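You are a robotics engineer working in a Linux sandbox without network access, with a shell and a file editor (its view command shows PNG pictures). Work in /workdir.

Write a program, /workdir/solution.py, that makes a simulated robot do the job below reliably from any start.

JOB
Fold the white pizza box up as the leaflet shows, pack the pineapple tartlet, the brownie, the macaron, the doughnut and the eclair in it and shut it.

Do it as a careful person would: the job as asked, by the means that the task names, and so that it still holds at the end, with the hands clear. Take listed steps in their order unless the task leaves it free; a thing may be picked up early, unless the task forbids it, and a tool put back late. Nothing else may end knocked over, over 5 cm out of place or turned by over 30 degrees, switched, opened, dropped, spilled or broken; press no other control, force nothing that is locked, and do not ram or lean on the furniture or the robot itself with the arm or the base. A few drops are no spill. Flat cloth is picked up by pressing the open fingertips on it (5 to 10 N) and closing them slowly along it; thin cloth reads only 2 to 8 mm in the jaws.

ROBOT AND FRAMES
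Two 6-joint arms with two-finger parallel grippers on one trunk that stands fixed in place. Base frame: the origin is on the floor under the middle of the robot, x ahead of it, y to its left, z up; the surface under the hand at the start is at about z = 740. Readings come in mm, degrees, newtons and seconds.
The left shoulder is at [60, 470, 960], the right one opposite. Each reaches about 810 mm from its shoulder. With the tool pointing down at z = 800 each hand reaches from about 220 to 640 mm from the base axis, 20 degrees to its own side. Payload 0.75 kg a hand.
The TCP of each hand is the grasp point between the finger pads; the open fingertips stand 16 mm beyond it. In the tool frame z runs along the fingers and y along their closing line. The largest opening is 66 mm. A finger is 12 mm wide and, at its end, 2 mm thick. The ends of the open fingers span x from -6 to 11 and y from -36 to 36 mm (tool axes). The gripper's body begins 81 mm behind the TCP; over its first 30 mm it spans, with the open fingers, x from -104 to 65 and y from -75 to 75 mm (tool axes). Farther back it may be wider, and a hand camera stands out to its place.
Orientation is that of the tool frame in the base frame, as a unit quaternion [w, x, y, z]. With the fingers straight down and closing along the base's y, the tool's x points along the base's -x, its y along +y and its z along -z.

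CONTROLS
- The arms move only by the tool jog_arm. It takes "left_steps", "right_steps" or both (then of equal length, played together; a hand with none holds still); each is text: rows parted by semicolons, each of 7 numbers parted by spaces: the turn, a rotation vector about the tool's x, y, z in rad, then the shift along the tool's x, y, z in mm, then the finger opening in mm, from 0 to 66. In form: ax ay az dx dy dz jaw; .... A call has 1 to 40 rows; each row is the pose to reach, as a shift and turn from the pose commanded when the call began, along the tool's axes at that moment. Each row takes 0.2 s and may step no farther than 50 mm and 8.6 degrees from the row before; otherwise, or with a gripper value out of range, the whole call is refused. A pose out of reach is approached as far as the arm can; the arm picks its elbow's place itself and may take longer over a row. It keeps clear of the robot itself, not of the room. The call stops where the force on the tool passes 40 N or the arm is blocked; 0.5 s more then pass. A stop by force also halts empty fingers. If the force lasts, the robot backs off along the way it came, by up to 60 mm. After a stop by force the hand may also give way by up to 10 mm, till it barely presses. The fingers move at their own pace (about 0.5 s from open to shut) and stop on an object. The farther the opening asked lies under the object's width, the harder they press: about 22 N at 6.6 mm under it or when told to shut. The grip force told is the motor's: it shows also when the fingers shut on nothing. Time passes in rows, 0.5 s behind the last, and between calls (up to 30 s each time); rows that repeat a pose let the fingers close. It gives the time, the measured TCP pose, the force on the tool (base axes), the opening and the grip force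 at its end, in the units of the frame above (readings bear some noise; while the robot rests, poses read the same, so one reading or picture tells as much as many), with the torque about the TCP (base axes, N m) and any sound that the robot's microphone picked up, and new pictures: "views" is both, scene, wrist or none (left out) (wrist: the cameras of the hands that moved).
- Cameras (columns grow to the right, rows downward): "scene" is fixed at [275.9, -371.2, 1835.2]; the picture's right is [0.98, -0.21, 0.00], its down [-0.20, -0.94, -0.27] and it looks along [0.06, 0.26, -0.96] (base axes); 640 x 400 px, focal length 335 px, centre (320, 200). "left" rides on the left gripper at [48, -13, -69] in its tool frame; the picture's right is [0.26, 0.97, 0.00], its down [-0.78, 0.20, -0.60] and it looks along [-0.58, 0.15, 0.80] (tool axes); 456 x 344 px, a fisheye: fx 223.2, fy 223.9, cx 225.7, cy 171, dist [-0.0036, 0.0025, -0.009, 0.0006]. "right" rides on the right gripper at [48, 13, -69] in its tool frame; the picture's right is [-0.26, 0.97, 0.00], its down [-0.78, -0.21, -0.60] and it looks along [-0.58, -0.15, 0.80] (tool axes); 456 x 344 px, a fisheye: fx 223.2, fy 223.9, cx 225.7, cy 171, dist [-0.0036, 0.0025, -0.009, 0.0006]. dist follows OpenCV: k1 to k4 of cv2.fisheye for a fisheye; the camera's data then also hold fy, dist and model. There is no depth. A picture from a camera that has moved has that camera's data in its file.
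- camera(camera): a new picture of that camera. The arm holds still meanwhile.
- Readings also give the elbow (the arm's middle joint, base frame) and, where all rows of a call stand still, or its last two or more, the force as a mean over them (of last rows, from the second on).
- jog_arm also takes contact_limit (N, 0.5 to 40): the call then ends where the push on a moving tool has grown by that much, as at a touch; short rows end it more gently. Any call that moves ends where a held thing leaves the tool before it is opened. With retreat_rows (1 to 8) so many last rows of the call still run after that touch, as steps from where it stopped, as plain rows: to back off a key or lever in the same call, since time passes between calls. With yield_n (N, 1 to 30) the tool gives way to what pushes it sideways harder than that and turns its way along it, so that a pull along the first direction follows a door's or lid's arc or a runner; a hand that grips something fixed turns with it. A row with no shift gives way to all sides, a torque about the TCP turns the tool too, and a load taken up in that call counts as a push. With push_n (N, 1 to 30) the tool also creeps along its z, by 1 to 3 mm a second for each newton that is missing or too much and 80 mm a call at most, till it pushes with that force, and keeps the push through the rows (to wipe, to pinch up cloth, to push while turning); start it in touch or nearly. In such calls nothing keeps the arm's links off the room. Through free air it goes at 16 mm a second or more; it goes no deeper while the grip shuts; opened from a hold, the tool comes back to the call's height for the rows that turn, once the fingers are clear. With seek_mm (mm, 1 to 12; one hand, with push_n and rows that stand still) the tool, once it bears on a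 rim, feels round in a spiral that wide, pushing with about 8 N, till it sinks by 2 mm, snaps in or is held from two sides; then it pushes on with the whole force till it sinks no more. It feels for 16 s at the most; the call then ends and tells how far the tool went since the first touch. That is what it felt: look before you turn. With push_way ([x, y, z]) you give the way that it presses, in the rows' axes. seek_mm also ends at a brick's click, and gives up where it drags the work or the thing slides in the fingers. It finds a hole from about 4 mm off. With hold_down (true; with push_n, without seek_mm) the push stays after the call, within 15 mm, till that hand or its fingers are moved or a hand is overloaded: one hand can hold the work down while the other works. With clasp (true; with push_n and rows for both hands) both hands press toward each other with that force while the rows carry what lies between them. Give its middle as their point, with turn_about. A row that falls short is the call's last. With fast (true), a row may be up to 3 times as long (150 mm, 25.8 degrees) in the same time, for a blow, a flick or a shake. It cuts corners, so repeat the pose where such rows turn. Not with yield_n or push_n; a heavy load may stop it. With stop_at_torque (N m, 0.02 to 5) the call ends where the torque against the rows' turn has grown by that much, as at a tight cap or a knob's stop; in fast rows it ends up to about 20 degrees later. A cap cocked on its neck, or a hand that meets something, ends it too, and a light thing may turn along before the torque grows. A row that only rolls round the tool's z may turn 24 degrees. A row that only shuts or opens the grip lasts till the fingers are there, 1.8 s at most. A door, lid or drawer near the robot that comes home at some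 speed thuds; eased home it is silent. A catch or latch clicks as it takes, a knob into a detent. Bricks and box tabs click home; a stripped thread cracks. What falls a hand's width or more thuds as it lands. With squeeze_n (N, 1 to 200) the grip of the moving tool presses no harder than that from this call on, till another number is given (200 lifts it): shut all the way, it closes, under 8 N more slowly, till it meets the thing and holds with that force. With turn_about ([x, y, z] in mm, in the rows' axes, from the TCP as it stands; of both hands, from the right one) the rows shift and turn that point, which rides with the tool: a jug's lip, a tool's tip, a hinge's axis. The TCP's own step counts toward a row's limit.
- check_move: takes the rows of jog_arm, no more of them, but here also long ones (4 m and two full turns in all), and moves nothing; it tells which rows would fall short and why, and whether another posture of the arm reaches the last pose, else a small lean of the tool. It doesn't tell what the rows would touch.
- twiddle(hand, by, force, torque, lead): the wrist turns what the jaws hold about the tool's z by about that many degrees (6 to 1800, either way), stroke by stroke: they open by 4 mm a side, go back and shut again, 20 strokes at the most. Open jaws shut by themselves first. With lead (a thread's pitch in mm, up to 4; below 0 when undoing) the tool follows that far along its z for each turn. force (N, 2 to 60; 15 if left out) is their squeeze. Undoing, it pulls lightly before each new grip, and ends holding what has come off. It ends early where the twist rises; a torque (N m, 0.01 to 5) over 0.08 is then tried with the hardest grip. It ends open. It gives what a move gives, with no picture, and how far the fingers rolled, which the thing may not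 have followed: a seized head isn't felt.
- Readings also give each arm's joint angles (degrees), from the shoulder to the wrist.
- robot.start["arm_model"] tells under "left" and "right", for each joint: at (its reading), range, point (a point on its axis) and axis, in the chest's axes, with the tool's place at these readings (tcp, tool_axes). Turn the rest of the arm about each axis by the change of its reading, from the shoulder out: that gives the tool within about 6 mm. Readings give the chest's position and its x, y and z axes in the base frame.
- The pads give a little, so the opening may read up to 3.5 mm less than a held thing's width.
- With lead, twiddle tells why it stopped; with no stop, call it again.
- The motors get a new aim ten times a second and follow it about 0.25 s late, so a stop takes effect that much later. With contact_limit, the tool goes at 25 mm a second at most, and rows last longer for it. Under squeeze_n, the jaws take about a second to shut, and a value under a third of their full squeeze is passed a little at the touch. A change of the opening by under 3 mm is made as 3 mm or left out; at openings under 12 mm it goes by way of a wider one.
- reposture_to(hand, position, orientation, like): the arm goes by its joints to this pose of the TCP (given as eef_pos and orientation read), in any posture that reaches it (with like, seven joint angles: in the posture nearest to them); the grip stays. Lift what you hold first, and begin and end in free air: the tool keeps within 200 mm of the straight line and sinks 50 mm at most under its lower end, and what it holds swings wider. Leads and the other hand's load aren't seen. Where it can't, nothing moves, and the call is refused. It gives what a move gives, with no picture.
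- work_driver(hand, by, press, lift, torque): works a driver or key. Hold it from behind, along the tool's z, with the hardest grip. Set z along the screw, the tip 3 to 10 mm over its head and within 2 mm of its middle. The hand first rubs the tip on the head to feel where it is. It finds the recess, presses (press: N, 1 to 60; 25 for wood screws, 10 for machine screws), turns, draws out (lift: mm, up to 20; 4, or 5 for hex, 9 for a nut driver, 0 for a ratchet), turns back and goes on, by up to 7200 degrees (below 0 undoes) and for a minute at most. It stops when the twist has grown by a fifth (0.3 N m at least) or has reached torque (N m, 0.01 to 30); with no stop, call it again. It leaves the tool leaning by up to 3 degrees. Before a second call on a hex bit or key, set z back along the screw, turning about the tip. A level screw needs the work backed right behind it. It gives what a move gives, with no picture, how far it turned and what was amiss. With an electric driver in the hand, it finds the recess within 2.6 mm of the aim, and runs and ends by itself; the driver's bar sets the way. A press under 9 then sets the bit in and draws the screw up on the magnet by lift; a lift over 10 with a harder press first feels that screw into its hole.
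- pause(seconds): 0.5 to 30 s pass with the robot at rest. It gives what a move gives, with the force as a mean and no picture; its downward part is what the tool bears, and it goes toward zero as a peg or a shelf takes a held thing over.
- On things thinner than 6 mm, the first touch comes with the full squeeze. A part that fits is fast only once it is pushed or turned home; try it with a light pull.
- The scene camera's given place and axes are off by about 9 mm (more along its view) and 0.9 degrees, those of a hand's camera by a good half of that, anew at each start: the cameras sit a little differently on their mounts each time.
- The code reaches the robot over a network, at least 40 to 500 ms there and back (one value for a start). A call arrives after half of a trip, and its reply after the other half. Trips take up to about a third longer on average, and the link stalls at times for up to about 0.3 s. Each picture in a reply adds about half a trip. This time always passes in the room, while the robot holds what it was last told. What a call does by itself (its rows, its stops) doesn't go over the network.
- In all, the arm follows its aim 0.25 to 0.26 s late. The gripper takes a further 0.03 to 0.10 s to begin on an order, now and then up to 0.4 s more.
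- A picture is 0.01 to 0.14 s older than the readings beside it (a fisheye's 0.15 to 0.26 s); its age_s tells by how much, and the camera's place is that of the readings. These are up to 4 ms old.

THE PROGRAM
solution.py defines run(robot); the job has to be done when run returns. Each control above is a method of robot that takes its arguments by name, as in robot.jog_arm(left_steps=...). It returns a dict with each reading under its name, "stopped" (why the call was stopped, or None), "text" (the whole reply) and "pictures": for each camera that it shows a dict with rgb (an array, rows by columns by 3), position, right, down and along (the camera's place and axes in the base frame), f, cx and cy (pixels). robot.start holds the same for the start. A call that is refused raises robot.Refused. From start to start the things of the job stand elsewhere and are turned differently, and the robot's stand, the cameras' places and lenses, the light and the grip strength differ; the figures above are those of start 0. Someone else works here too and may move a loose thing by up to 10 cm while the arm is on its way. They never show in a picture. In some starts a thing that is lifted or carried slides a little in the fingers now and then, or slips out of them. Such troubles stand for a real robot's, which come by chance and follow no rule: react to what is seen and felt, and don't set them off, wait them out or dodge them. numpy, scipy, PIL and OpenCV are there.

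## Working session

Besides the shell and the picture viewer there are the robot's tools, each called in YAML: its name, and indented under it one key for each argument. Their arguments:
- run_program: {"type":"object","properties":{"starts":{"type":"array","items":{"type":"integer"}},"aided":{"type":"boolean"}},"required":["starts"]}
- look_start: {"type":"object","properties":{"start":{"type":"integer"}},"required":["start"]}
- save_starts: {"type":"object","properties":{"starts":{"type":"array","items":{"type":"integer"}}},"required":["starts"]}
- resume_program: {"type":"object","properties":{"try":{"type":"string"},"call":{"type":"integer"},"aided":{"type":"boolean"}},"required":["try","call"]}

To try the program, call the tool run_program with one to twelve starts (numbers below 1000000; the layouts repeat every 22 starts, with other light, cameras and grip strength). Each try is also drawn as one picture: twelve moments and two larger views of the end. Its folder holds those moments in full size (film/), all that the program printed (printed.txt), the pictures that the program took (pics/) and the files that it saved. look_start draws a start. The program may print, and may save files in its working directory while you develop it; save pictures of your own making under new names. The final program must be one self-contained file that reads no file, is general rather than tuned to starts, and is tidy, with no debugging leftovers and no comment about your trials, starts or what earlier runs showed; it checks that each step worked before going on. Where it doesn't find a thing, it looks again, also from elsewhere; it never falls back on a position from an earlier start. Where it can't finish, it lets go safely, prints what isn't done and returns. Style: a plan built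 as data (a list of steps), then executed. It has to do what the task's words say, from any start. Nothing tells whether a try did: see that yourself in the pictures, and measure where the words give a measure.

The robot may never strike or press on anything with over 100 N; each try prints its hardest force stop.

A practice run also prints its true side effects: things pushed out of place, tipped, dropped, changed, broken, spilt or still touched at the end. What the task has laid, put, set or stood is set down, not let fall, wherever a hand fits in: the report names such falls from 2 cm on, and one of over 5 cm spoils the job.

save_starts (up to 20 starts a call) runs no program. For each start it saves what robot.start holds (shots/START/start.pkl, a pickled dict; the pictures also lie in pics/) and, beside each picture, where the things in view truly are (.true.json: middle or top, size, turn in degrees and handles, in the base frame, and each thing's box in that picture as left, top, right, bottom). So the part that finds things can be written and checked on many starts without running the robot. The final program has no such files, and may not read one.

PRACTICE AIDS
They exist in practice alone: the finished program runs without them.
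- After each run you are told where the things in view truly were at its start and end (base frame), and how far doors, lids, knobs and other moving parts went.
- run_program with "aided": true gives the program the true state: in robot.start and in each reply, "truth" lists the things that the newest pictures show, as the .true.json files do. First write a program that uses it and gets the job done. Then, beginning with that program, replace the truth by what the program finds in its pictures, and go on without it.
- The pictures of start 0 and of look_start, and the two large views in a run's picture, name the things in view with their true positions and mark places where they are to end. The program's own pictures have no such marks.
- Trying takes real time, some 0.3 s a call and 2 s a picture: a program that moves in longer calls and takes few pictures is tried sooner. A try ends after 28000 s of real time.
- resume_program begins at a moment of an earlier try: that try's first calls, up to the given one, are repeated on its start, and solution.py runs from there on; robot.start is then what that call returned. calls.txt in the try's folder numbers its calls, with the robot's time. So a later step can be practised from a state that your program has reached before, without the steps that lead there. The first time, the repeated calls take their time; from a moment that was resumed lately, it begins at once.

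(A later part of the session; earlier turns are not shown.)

```bash
cd /workdir; for s in 0 5 8 9 19; do echo "--- $s"; grep -E "STEP|STOP|CORRECT|fold_ear|fold_wall:1284|PRINT" runs/060_start$s/log.txt | cut -c1-190 | head -24; done
```

```text
--- 0
== STEP find the box at call 0
== STEP fold up the far side wall at call 14
#59 t132 fold_wall:1284 |r 97,-61,78 off 1,-1,0 w66/66 F 1,0,-7 sideF=83 frontEarF=-40 backEarF=-40
== STEP fold up the near side wall at call 60
#102 t237 fold_wall:1284 |r -96,-60,80 off 0,0,1 w66/66 F 1,0,-9 sideN=83 frontEarN=-39 backEarN=-39
== STEP fold in the near back ear at call 103
#104 t242 fold_ear:1324 |r -152,-102,79 off 0,0,1 w30/30 F 5,8,-6
#106 t249 fold_ear:1332 |r -71,-100,31 off 20,-34,-2 w0/0 F 1,2,1 P436,-72,3 sideN=98 backEarN=5 sideF=85 STOP stopped in row 27 (right hand): the force on the tool passed its limit at 40 N 
PRINT Trouble with "fold in the near back ear": stopped in row 27 (right hand): the force on the tool passed its limit at 40 N (the readings are from after the stop); the commanded pose is n
== STEP fold in the near back ear at call 114
#129 t300 fold_ear:1324 |r -131,-142,71 off -1,-1,-3 w30/30 F 2,1,5 P416,-92,0
#131 t306 fold_ear:1332 |r -85,-87,27 off 7,-21,-5 w0/0 F 7,-20,1 P433,-74,0 TILT2 front=2 back=-8 sideN=108 backEarN=28
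#132 t309 fold_ear:1333 |r -66,-122,83 off -1,-2,-2 w30/30 F 0,1,-9 P437,-81,7 back=0 sideN=93 backEarN=4
PRINT Trouble with "fold in the near back ear": the box has moved
== STEP fold in the near back ear at call 141
#156 t359 fold_ear:1324 |r -133,-141,71 off -2,-2,-4 w30/30 F 1,2,5 P421,-93,4
#158 t365 fold_ear:1332 |r -84,-91,27 off 7,-26,-6 w0/0 F -4,-3,0 P444,-73,4 sideN=97 backEarN=6 STOP stopped in row 24 (left hand): the force on the tool passed its limit at 48 N (the readi
PRINT Trouble with "fold in the near back ear": stopped in row 24 (left hand): the force on the tool passed its limit at 48 N (the readings are from after the stop); the commanded pose is no
--- 5
== STEP find the box at call 0
== STEP fold up the far side wall at call 14
#54 t122 fold_wall:1284 |r 96,-62,81 off 0,-2,3 w66/66 F -1,1,-6 sideF=82 frontEarF=-37 backEarF=-36
== STEP fold up the near side wall at call 55
#97 t233 fold_wall:1284 |r -98,-63,76 off -2,-3,-3 w66/66 F 1,1,-8 P408,-84,1 sideN=83 frontEarN=-39 backEarN=-38
== STEP fold in the near back ear at call 98
#99 t238 fold_ear:1324 |r -153,-103,78 off 0,-1,1 w30/30 F 5,5,-5
#101 t245 fold_ear:1332 |r -72,-102,30 off 20,-36,-2 w0/0 F 0,1,0 P435,-67,6 sideN=97 backEarN=11 sideF=85 STOP stopped in row 27 (right hand): the force on the tool passed its limit at 40 N
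PRINT Trouble with "fold in the near back ear": stopped in row 27 (right hand): the force on the tool passed its limit at 40 N (the readings are from after the stop); the commanded pose is n
== STEP fold in the near back ear at call 109
#124 t299 fold_ear:1324 |r -133,-140,72 off -2,-1,-2 w30/30 F 2,0,6 P412,-92,1
#126 t305 fold_ear:1332 |r -69,-106,28 off 22,-41,-4 w0/0 F 2,2,0 P439,-79,7 sideN=99 STOP stopped in row 20 (right hand): the force on the tool passed its limit at 40 N (the readings are fr
PRINT Trouble with "fold in the near back ear": stopped in row 20 (right hand): the force on the tool passed its limit at 40 N (the readings are from after the stop); the commanded pose is n
== STEP fold in the near back ear at call 134
#149 t358 fold_ear:1324 |r -132,-143,72 off -1,-3,-3 w30/30 F 1,0,6
#151 t364 fold_ear:1332 |r -73,-108,27 off 18,-42,-6 w0/0 F 4,3,-1 P437,-75,9 sideN=97 backEarN=9 frontEarF=-35 STOP stopped in row 20 (right hand): the force on the tool passed its limit at
PRINT Trouble with "fold in the near back ear": stopped in row 20 (right hand): the force on the tool passed its limit at 40 N (the readings are from after the stop); the commanded pose is n
--- 8
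== STEP find the box at call 0
== STEP fold up the far side wall at call 14
#54 t119 fold_wall:1284 |r 94,-61,78 off -1,-1,0 w66/66 F 1,2,-6 P395,-89,-8 sideF=82 frontEarF=-35 backEarF=-34
== STEP fold up the near side wall at call 55
#89 t214 fold_wall:1284 |r -97,-61,79 off -1,-1,0 w66/66 F 0,-1,-8 P400,-89,-1 sideN=82 frontEarN=-34 backEarN=-34
== STEP fold in the near back ear at call 90
#91 t219 fold_ear:1324 |r -153,-107,77 off -1,0,1 w29/30 F 6,7,-5
#93 t225 fold_ear:1332 |r -74,-101,30 off 18,-35,-2 w0/0 F 1,0,1 P427,-73,4 sideN=97 backEarN=5 sideF=85 STOP stopped in row 27 (right hand): the force on the tool passed its limit at 40 N (
PRINT Trouble with "fold in the near back ear": stopped in row 27 (right hand): the force on the tool passed its limit at 40 N (the readings are from after the stop); the commanded pose is n
== STEP fold in the near back ear at call 101
#116 t276 fold_ear:1324 |r -131,-141,73 off 0,-2,-1 w30/30 F 3,1,5 P412,-92,0
#118 t282 fold_ear:1332 |r -73,-103,28 off 19,-38,-4 w0/0 F -1,1,0 P439,-78,6 sideN=98 STOP stopped in row 21 (right hand): the force on the tool passed its limit at 40 N (the readings are f
PRINT Trouble with "fold in the near back ear": stopped in row 21 (right hand): the force on the tool passed its limit at 40 N (the readings are from after the stop); the commanded pose is n
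== STEP fold in the near back ear at call 126
#141 t333 fold_ear:1324 |r -131,-141,73 off -1,-1,-1 w30/30 F 3,1,6
#143 t337 fold_ear:1332 |r -62,-127,32 off 29,-61,-1 w0/0 F 6,4,1 P421,-83,4 backEarN=52 STOP stopped in row 18 (right hand): the force on the tool passed its limit at 40 N (the readings are
PRINT Trouble with "fold in the near back ear": stopped in row 18 (right hand): the force on the tool passed its limit at 40 N (the readings are from after the stop); the commanded pose is n
--- 9
== STEP find the box at call 0
== STEP fold up the far side wall at call 14
#42 t70 stroke:1232 |r 103,-60,10 off 10,0,7 w42/53 F -16,-10,3 P418,-86,-1 STOP stopped in row 3 (left hand): the force on the tool passed its limit at 40 N (the readings are from after the
PRINT Trouble with "fold up the far side wall": stopped in row 3 (left hand): the force on the tool passed its limit at 40 N (the readings are from after the stop); the commanded pose is now
== STEP fold up the far side wall at call 50
#69 t140 fold_wall:1284 |r 96,-62,66 off 0,-2,-12 w66/66 F 1,0,-6 sideF=66 frontEarF=-5 backEarF=-5
   CORRECT sideF 83 65.6
   CORRECT backEarF -43 -4.9
   CORRECT frontEarF -24 -4.9
== STEP fold up the near side wall at call 70
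#77 t155 slide_flat:1130 |l 2,138,5 off 2,3,2 w14/14 F 1,-2,1 |r -27,-197,3 off -27,3,0 w14/14 F 5,4,7 P420,-84,-7 STOP stopped in row 7 (right hand): the force on the tool passed its limit 
PRINT Trouble with "fold up the near side wall": stopped in row 7 (right hand): the force on the tool passed its limit at 40 N (the readings are from after the stop); the commanded pose is n
== STEP fold up the near side wall at call 84
#115 t247 fold_wall:1284 |r -99,-65,73 off -4,-5,-5 w66/66 F 4,4,-8 P425,-87,0 sideN=82 frontEarN=-37 backEarN=-36
== STEP fold in the near back ear at call 116
#117 t252 fold_ear:1324 |r -155,-107,73 off -3,-2,-4 w30/30 F 4,5,-7 P425,-88,0
#119 t258 fold_ear:1332 |r -70,-107,26 off 21,-42,-6 w0/0 F 1,2,1 P454,-70,6 sideN=96 backEarN=7 frontEarF=-3 STOP stopped in row 25 (right hand): the force on the tool passed its limit at 4
PRINT Trouble with "fold in the near back ear": stopped in row 25 (right hand): the force on the tool passed its limit at 40 N (the readings are from after the stop); the commanded pose is n
--- 19
== STEP find the box at call 0
== STEP fold up the far side wall at call 14
#54 t105 fold_wall:1284 |r 97,-59,83 off 1,1,5 w66/66 F 12,8,-4 P405,-86,-4 sideF=82 frontEarF=-36 backEarF=-35
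== STEP fold up the near side wall at call 55
#97 t200 fold_wall:1284 |r -95,-60,79 off 1,0,1 w66/66 F 1,-1,-9 sideN=82 frontEarN=-36 backEarN=-36
== STEP fold in the near back ear at call 98
#99 t204 fold_ear:1324 |r -153,-106,78 off 0,0,2 w30/30 F 6,7,-6
#101 t210 fold_ear:1332 |r -69,-104,32 off 22,-38,-1 w0/0 F -2,-2,0 P437,-74,7 sideN=98 backEarN=5 sideF=84 STOP stopped in row 27 (right hand): the force on the tool passed its limit at 40 
PRINT Trouble with "fold in the near back ear": stopped in row 27 (right hand): the force on the tool passed its limit at 40 N (the readings are from after the stop); the commanded pose is n
== STEP fold in the near back ear at call 109
#124 t256 fold_ear:1324 |r -132,-141,71 off -1,-1,-4 w30/30 F 0,0,5
#126 t260 fold_ear:1332 |r -69,-104,29 off 23,-38,-4 w0/0 F -2,-1,-1 P450,-78,9 sideN=98 frontEarF=-34 STOP stopped in row 20 (right hand): the force on the tool passed its limit at 40 N (th
PRINT Trouble with "fold in the near back ear": stopped in row 20 (right hand): the force on the tool passed its limit at 40 N (the readings are from after the stop); the commanded pose is n
== STEP fold in the near back ear at call 134
#149 t307 fold_ear:1324 |r -131,-142,70 off -1,-2,-4 w30/30 F 1,1,6
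#151 t311 fold_ear:1332 |r -63,-128,28 off 28,-63,-5 w0/0 F 3,4,0 P444,-77,9 sideN=96 backEarN=19 STOP stopped in row 19 (right hand): the force on the tool passed its limit at 40 N (the rea
PRINT Trouble with "fold in the near back ear": stopped in row 19 (right hand): the force on the tool passed its limit at 40 N (the readings are from after the stop); the commanded pose is n
```

```bash
cd /workdir; cut -c1-200 runs/047_start10/printed.txt | head -34; grep -h -E "^(bear|fear)[NF] " runs/0{38,43,44,45,48,49}_start10/printed.txt | cut -c1-160; grep -n "def against" -A14 src/*.py | cut -c1-240
```

```text
top t169 |r 79,-80,32 off 3,0,4 w46/45 g2 F 18,8,-4 P397,-105,2 sideF=130 fearF=0 bearF=-1
8 N at 129 t172 |r 76,-80,30 off -3,0,-2 w46/45 g1 F -7,-4,7 P397,-105,2 sideF=135 fearF=-1 bearF=-1
13 N at 135 t175 |r 74,-80,26 off -3,0,-3 w46/45 g2 F 10,5,13 P397,-105,2 sideF=142 fearF=-16 bearF=-15
18 N at 143 t177 |r 71,-80,22 off -2,0,-3 w46/45 g3 F 12,5,17 P397,-105,2 sideF=148 fearF=-33 bearF=-33
22 N at 150 t180 |r 67,-80,16 off -3,0,-6 w47/45 g4 F 13,6,17 P397,-105,2 sideF=160 fearF=-74 bearF=-74
22 N at 161 t183 |r 67,-80,15 off 0,0,0 w46/45 g3 F 14,5,27 P397,-105,2 sideF=161 fearF=-79 bearF=-77
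22 N at 163 t185 |r 67,-80,15 off 0,0,1 w46/45 g2 F 10,4,29 P397,-105,2 sideF=161 fearF=-79 bearF=-77
22 N at 163 t188 |r 67,-80,15 off 0,0,1 w46/45 g2 F 10,4,28 P397,-105,2 sideF=161 fearF=-79 bearF=-77
free t192 P397,-105,2 sideF=96 fearF=-44 bearF=-43
seen [ 403.9 -107.4    2.1] sideF=73~5(83.5) (81, 0.8) [399.0, -104.0, 741.0, 3.0, 0]
CORRECT bearF 0 -43.3
CORRECT sideF 73 83.5
CORRECT fearF 0 -45.7
off t194 P399,-104,3 sideF=84 fearF=-46 bearF=-43
saved 74 sideF
top t200 |r -76,-81,30 off -1,-1,2 w46/45 g1 F -11,-6,9 P399,-104,3 sideN=134 fearN=-0 bearN=-0
8 N at 135 t203 |r -77,-81,28 off -1,-1,-1 w46/45 g0 F -2,0,9 P399,-104,3 sideN=135 fearN=-1 bearN=-1
13 N at 139 t205 |r -75,-81,26 off -1,-1,-1 w46/45 g1 F -10,-4,10 P399,-104,3 sideN=139 fearN=-8 bearN=-8
18 N at 143 t208 |r -73,-81,23 off 0,-1,-2 w46/45 g2 F -11,-4,15 P399,-104,3 sideN=144 fearN=-21 bearN=-21
22 N at 148 t211 |r -72,-81,21 off -1,-1,-1 w46/45 g2 F -9,-2,20 P399,-104,3 sideN=148 fearN=-32 bearN=-32
22 N at 152 t213 |r -69,-81,17 off 1,-1,-3 w46/45 g0 F -7,0,16 P399,-104,3 sideN=156 fearN=-62 bearN=-62
22 N at 159 t216 |r -68,-81,15 off -1,-1,-1 w46/45 g2 F -9,-4,20 P399,-104,3 sideN=160 fearN=-75 bearN=-74
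22 N at 162 t218 |r -68,-81,15 off -1,-1,0 w46/45 g3 F -12,-8,24 P399,-104,3 sideN=160 fearN=-77 bearN=-74
free t222 P399,-104,3 sideN=95 fearN=-42 bearN=-41
seen [ 403.2 -106.3    2.1] sideN=73~5(83.0) (51, 0.79) [398.0, -104.0, 741.0, 2.0, 0]
CORRECT bearN 0 -40.9
CORRECT sideN 73 83.0
CORRECT fearN 0 -42.0
off t225 P398,-104,2 sideN=83 fearN=-42 bearN=-41
saved 84 sideN
seen [ 404.9 -107.1    2.2] (96, 0.75) [398.0, -104.0, 741.0, 2.0, 0]
bearN t233 |r -98,-147,31 off 1,-1,0 w0/0 g25 F -10,-4,3 P398,-104,2 bearN=20 sideN=92
top t237 |r -93,-66,32 off 1,-1,0 w0/0 g26 F 11,6,-6 P398,-104,2 bearN=172 sideN=83
seen [ 403.3 -106.7    2.1] sideN=80~2(83.0) (87, 0.71) [398.0, -104.0, 741.0, 2.0, 0]
bearF t168 |l [-3.2 45.2  4.3] off [-2.9 -0.2  0.5] w 0.0/0.0 g 25.5 F [-2.9  5.  18.9] |r [  80.9 -127.4   39.2] off [-0.2  1.   0. ] w 0.0/0.0 g 25.1 F [17.4 
bearN t179 |l [-4.2 44.8  4.3] off [-2.9 -0.1  0.5] w 0.0/0.0 g 26.1 F [-2.   2.1 20.4] |r [ -78.9 -131.1   36.2] off [-0.3 -0.8 -0.7] w 0.0/0.0 g 25.4 F [-9.3 
fearF t200 |l [ 80.3 126.   43.6] off [0.4 0.4 3.9] w 0.0/0.0 g 25.5 F [ 1.4  1.  -6.3] |r [ -3.7 -33.5   3.4] off [-1.5 -1.4 -0.4] w 0.0/0.0 g 25.5 F [-2.4 -3.
fearN t212 |l [-79.3 128.9  37.2] off [-0.9 -0.4  0. ] w 0.0/0.0 g 25.8 F [-8.4 10.1  2.1] |r [ -0.6 -30.    3.4] off [-1.4 -1.3 -0.4] w 0.0/0.0 g 25.9 F [-2.3 
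bearN t250 |l [ 2.5 81.5  5.4] off [1.5 2.4 1.6] w 0.0/0.0 g 25.8 F [ 2.8  0.3 19.4] |r [ -76.5 -126.3   29.1] off [-6.9  0.2 -2.7] w 0.0/0.0 g 25.8 F [-14.5  -
bearF t261 |l [ 0.6 77.9  5.2] off [4.7 3.9 1.4] w 0.0/0.0 g 25.9 F [ 3.3  1.8 19.5] |r [  74.5 -124.    36.5] off [1.  0.8 0.4] w 0.0/0.0 g 25.5 F [18.8  4.8 -
fearN t282 |l [-75.8 126.8  34.4] off [-3.4  0.8 -0.2] w 0.0/0.0 g 26.0 F [-9.4 11.7  3. ] |r [ -0.2 -44.3   4.1] off [ 0.4 -0.1  0.3] w 0.0/0.0 g 25.7 F [ 3.9 
fearF t298 |l [ 73.4 123.8  38.7] off [0.8 0.8 2.7] w 0.0/0.0 g 25.6 F [-9.5  9.6  4.1] |r [  0.4 -45.3   4.1] off [ 0.2 -0.3  0.4] w 0.0/0.0 g 25.5 F [ 2.4  2.
fearF t293 |l 93,141,33 off -1,0,2 w0/0 g26 F 15,-8,-6 P400,-84,2 fearF=20 sideF=92
fearF t293 |l 93,140,33 off -1,-1,2 w0/0 g26 F 15,-8,-6 P400,-84,2 fearF=21 sideF=92
src/common.py:38:def against(rig,name,angles,spot,R,jaw=0.,finger=0,face=-1,off=0.,push=0.,side=None,**kw):
src/common.py-39-    """The way that lays a fingertip on a spot of a panel's face (-1 the outer one), when the hinges stand at these angles."""
src/common.py-40-    A,t=frames(rig.world.pose,{**rig.world.angles,**angles})[name]; w=Way(A@[*spot,0]+t,R,jaw,finger,**kw)
src/common.py-41-    if side: R=w.R=rig.arm[side].eased(w.plus(A[:,2]*face*(off+8))).R
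src/common.py-42-    P=np.vstack([f.points@R.T+p for (f,_,p),k in zip(hand_solids(w.tcp(),R,jaw),(1,-1)) if finger!=-k]); P=(P-t)@A
src/common.py-43-    poly=PANELS[name]['poly']; inside=np.ones(len(P),bool)
src/common.py-44-    for a,b in zip(poly,np.roll(poly,-1,0)):
src/common.py-45-        m=unit([a[1]-b[1],b[0]-a[0],0]); inside&=(P-a)@m*np.sign(m@(a-poly.mean(0)))<1
src/common.py-46-    w.at+=A[:,2]*face*(CARD/2+off-(face*P[inside,2]).min()); w.force=w.force-A[:,2]*face*push
src/common.py-47-    return w
src/common.py-48-def tilted(side,p,wish=(0,0),spin=0.,most=578.):
src/common.py-49-    """Tool axes for a fingertip at p: the fingers point along wish (their level part) as far as the arm's reach allows."""
src/common.py-50-    d=np.array(wish,float); out=unit((p-shoulder(side))[:2])
src/common.py-51-    for _ in range(90):
src/common.py-52-        z=np.r_[d,-np.sqrt(max(1-d@d,.01))]
```

```bash
cd /workdir; cut -c1-200 runs/060_start9/log.txt | sed -n 10,105p
```

```text
== STEP fold up the far side wall at call 14
#15 t21 slide_flat:1124 |l 1,134,75 off 1,-1,0 w66/66 F 3,-3,4
#16 t24 slide_flat:1124 |r 0,-201,75 off 0,-1,1 w66/66 F -11,-6,2
  see 18 l+r 170 0.79 m120 [487.8 -23.1   7.8] err [-8.2  0.9  0.8] 0.1s
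#19 t27 slide_flat:1127 |l -1,135,3 off -1,0,0 w14/14 F 2,-2,12 |r 0,-202,4 off 0,-2,1 w14/14 F -3,-2,14
#20 t32 slide_flat:1130 |l 1,135,3 off 1,0,0 w14/14 F 7,0,10 |r -2,-203,3 off -2,-3,0 w14/14 F 10,5,1 P432,-84,2
#21 t35 slide_flat:1131 |l 1,136,77 off 0,1,2 w66/66 F -2,1,-7 |r -3,-204,75 off -1,-1,0 w66/66 F 1,0,-7 P431,-84,2
  see 23 l+r 196 0.85 m157 [421.9 -83.9   2.1] err [-9.1  0.1  0.1] 0.1s
#24 t37 slide_flat:1124 |l 0,135,77 off 0,0,3 w66/66 F -1,1,-7
#25 t38 slide_flat:1124 |r -1,-199,75 off -1,1,0 w66/66 F -10,-4,2
  see 27 l+r 185 0.84 m148 [422.1 -83.9   2.1] err [-8.9  0.1  0.1] 0.1s
#28 t42 slide_flat:1127 |l 0,137,2 off 0,2,0 w14/14 F 4,-4,14 |r -1,-200,3 off -1,0,0 w14/14 F 6,2,14
#29 t45 slide_flat:1130 |l -1,137,2 off -1,2,-1 w14/14 F 4,5,13 |r -3,-201,3 off -3,-1,1 w14/14 F 13,4,0 P423,-89,0
#30 t47 slide_flat:1131 |l -2,139,75 off -1,2,1 w66/66 F 0,0,-7 |r -3,-201,76 off -1,0,1 w66/66 F 1,1,-8 P422,-89,0
  see 32 l+r 187 0.85 m148 [412.9 -88.1   0.7] err [-9.1  0.9  0.7] 0.1s
#33 t51 park:1053 |r -5,-281,134 off -1,-1,-1 w66/66 F 12,3,-3
#34 t54 hold:1061 |l -1,84,75 off -1,0,1 w66/66 F 3,-3,5
  see 36 l+r 249 0.84 m202 [413.  -87.6   0.7] err [-9.   1.4  0.7] 0.1s
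#37 t59 hold:1064 |l 0,87,1 off 0,3,-3 w0/0 F 6,-6,18
#38 t63 approach:1213 |r 92,-62,27 off -2,-2,-1 w66/66 F -6,-4,4
  see 39 r 64 0.84 m51 [413.4 -88.5   0.7] err [-8.6  0.5  0.7] 0.0s
#40 t67 stroke:1228 |r 94,-61,3 off 1,-1,1 w65/66 F 8,6,23
#41 t69 stroke:1229 |r 97,-61,3 off 5,-1,1 w54/59 F 19,7,9
#42 t70 stroke:1232 |r 103,-60,10 off 10,0,7 w42/53 F -16,-10,3 P418,-86,-1 STOP stopped in row 3 (left hand): the force on the tool passed its limit at 40 N (the readings are from after the 
PRINT Trouble with "fold up the far side wall": stopped in row 3 (left hand): the force on the tool passed its limit at 40 N (the readings are from after the stop); the commanded pose is now the measu
#43 t72 release:1041 |l 3,85,7 off 3,0,3 w0/0 F 0,1,-2
#44 t74 let_go:1078 |l -7,112,48 off -3,2,-8 w0/0 F 10,-12,-7
#45 t76 let_go:1078 |r 127,-72,52 off 0,-2,-11 w14/14 F 1,1,-6
#46 t81 park:1053 |l -20,218,130 off -1,2,-5 w66/66 F 2,-2,-6
#47 t84 park:1053 |r -8,-281,127 off -3,-2,-8 w66/66 F 11,4,-2
  see 50 l+r+s 504 0.85 m414 [409.  -85.9  -0.8] err [-9.   0.1  0.2] 0.1s
== FAILED fold up the far side wall
== STEP fold up the far side wall at call 50
#51 t90 hold:1061 |l -1,87,66 off -1,3,-7 w66/66 F 4,-3,4
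  see 53 l+r 245 0.84 m200 [408.6 -85.1  -0.7] err [-9.4  0.9  0.3] 0.1s
#54 t94 hold:1064 |l 1,85,1 off 1,1,-3 w0/0 F 5,-6,20
#55 t99 approach:1213 |r 91,-63,16 off -2,-3,-12 w66/66 F 2,1,4
  see 56 r 65 0.81 m51 [409.2 -85.8  -0.7] err [-8.8  0.2  0.3] 0.0s
#57 t102 stroke:1228 |r 95,-62,3 off 3,-2,1 w62/66 F 4,2,35
#58 t104 stroke:1229 |r 99,-62,3 off 7,-2,0 w53/59 F 20,7,14
#59 t109 stroke:1232 |r 97,-65,4 off 4,-5,0 w49/52 F 16,-1,11 P415,-85,-2 sideF=32
#60 t113 stroke:1234 |r 90,-60,17 off -3,0,-11 w66/66 F -17,-10,3 P414,-85,-2 sideF=11
  see 61 r 62 0.82 m48 [405.3 -85.   -2.1] err [-8.7  0.  -0.1] 0.0s
#62 t116 stroke:1228 |r 96,-59,3 off 3,1,0 w64/66 F 11,6,32
#63 t118 stroke:1229 |r 97,-59,3 off 4,1,0 w54/58 F 12,2,15
#64 t122 stroke:1232 |r 95,-63,4 off 2,-3,0 w46/53 F 14,0,23 P410,-86,-4 sideF=64
#65 t126 stroke:1234 |r 93,-63,26 off 0,-3,-13 w66/66 F -10,-6,3 P409,-86,-4 sideF=29
  see 66 r 59 0.75 m37 [400.6 -85.8  -4. ] err [-8.4  0.2  0. ] 0.0s
#67 t132 push_over:1264 |r 82,-68,26 off 7,-8,-3 w46/45 F 15,2,1 P405,-86,-7 sideF=121
#68 t135 fold_wall:1278 |r 76,-66,18 off 4,-6,-8 w46/45 F 10,-1,20 sideF=143 frontEarF=-18 backEarF=-18
#69 t140 fold_wall:1284 |r 96,-62,66 off 0,-2,-12 w66/66 F 1,0,-6 sideF=66 frontEarF=-5 backEarF=-5
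  see 70 r 30 0.53 m9 [396.6 -88.8  -4. ] err [-8.4 -2.8  3. ] sideF=83~2(66) frontEarF=-24~3(-5) backEarF=-43~8(-5) 0.2s
   CORRECT sideF 83 65.6
   CORRECT backEarF -43 -4.9
   CORRECT frontEarF -24 -4.9
== STEP fold up the near side wall at call 70
#71 t143 release:1041 |l 6,89,4 off -1,1,0 w0/0 F -4,5,-5
#72 t146 slide_flat:1124 |l -1,139,68 off -1,4,-7 w66/66 F 8,-8,-5
#73 t149 slide_flat:1124 |r -2,-203,65 off -2,-3,-10 w66/66 F 10,6,-5
  see 75 l+r 162 0.82 m113 [396.  -85.9  -6.2] err [-9.   0.1  0.8] 0.1s
#76 t153 slide_flat:1127 |l -2,138,2 off -2,3,-1 w14/14 F -4,2,20 |r -2,-203,2 off -2,-3,-1 w14/14 F -7,-4,34 P406,-86,-7
#77 t155 slide_flat:1130 |l 2,138,5 off 2,3,2 w14/14 F 1,-2,1 |r -27,-197,3 off -27,3,0 w14/14 F 5,4,7 P420,-84,-7 STOP stopped in row 7 (right hand): the force on the tool passed its limit at 40 N (t
PRINT Trouble with "fold up the near side wall": stopped in row 7 (right hand): the force on the tool passed its limit at 40 N (the readings are from after the stop); the commanded pose is now the mea
#78 t157 let_go:1078 |l -9,151,53 off -1,1,-5 w14/14 F 11,-12,-5
#79 t159 let_go:1078 |r -27,-199,54 off -1,-1,-4 w14/14 F 1,0,-8
#80 t161 park:1053 |l -21,215,131 off -1,0,-4 w66/66 F 4,-4,-5
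#81 t164 park:1053 |r 1,-281,132 off 1,-1,-3 w66/66 F 4,2,-6
  see 84 l+r+s 485 0.80 m367 [410.8 -83.9  -6.6] err [-9.2  0.1  0.4] 0.1s
== FAILED fold up the near side wall
== STEP fold up the near side wall at call 84
#85 t168 slide_flat:1124 |l -2,139,69 off -2,4,-6 w66/66 F -10,12,2
#86 t171 slide_flat:1124 |r 0,-201,71 off 0,-1,-4 w66/66 F -6,-5,4
  see 88 l+r 160 0.82 m116 [410.5 -83.4  -6.4] err [-9.5  0.6  0.6] 0.1s
#89 t174 slide_flat:1127 |l -1,137,2 off -1,2,0 w14/14 F -2,4,17 |r -2,-202,2 off -2,-2,-1 w14/14 F 1,0,20 P420,-85,-7
#90 t177 slide_flat:1130 |l -2,135,3 off -2,0,0 w14/14 F 13,-10,1 |r -1,-201,3 off -1,-1,0 w14/14 F -14,-3,14 P423,-88,-1
#91 t180 slide_flat:1131 |l -5,139,74 off -3,4,-1 w66/66 F -1,0,-7 |r -5,-204,74 off -4,-3,-1 w66/66 F 1,1,-8
  see 93 l+r 175 0.83 m132 [413.6 -87.7  -0.8] err [-9.4  0.3  0.2] 0.1s
#94 t184 park:1053 |r 1,-281,131 off -1,0,-4 w66/66 F 11,3,-4
#95 t187 hold:1061 |l -1,85,70 off -1,1,-4 w66/66 F 4,-3,4
  see 97 l+r 230 0.81 m172 [413.2 -87.1  -0.7] err [-9.8  0.9  0.3] 0.1s
#98 t192 hold:1064 |l -2,88,1 off -2,4,-3 w0/0 F 4,-3,20
#99 t199 approach:1213 |r -97,-61,24 off -3,-1,-4 w66/66 F 0,2,6
  see 100 r 62 0.82 m51 [414.8 -87.9  -0.9] err [-8.2  0.1  0.1] 0.0s
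#101 t202 stroke:1228 |r -95,-62,2 off -2,-2,0 w66/66 F 3,1,32
#102 t204 stroke:1229 |r -96,-61,2 off -3,-1,-1 w56/59 F -12,-7,28
#103 t209 stroke:1232 |r -99,-61,3 off -7,-1,-1 w50/55 F -13,-1,21 sideN=34
#104 t213 stroke:1234 |r -95,-62,24 off -1,-2,-4 w66/66 F 6,7,-7 P425,-87,0 sideN=12
  see 105 r 61 0.82 m50 [416.3 -89.7  -0.1] err [-8.7 -2.7 -0.1] sideN=7~2(12) 0.0s
#106 t217 stroke:1228 |r -95,-63,2 off -2,-3,0 w66/66 F 2,2,33
#107 t219 stroke:1229 |r -97,-62,2 off -4,-2,-1 w54/59 F -13,-8,26 P424,-88,-1
#108 t222 stroke:1232 |r -99,-63,4 off -7,-3,0 w46/53 F -20,-8,21 P425,-87,0 sideN=67
#109 t227 stroke:1234 |r -95,-62,36 off -1,-2,-2 w66/66 F 6,8,-6 P426,-87,0 sideN=30
  see 110 r 67 0.75 m45 [417.8 -86.    0.1] err [-8.2  1.   0.1] 0.1s
#111 t232 push_over:1264 |r -77,-60,28 off -3,0,-1 w46/45 F -9,-5,9 sideN=135 frontEarN=-2 backEarN=-2
#112 t236 fold_wall:1278 |r -75,-61,24 off -2,-1,-3 w45/45 F -2,4,16 sideN=142 frontEarN=-16 backEarN=-16
#113 t239 fold_wall:1278 |r -72,-61,21 off -2,-1,-3 w45/45 F -9,-2,18 sideN=148 frontEarN=-33 backEarN=-32
```

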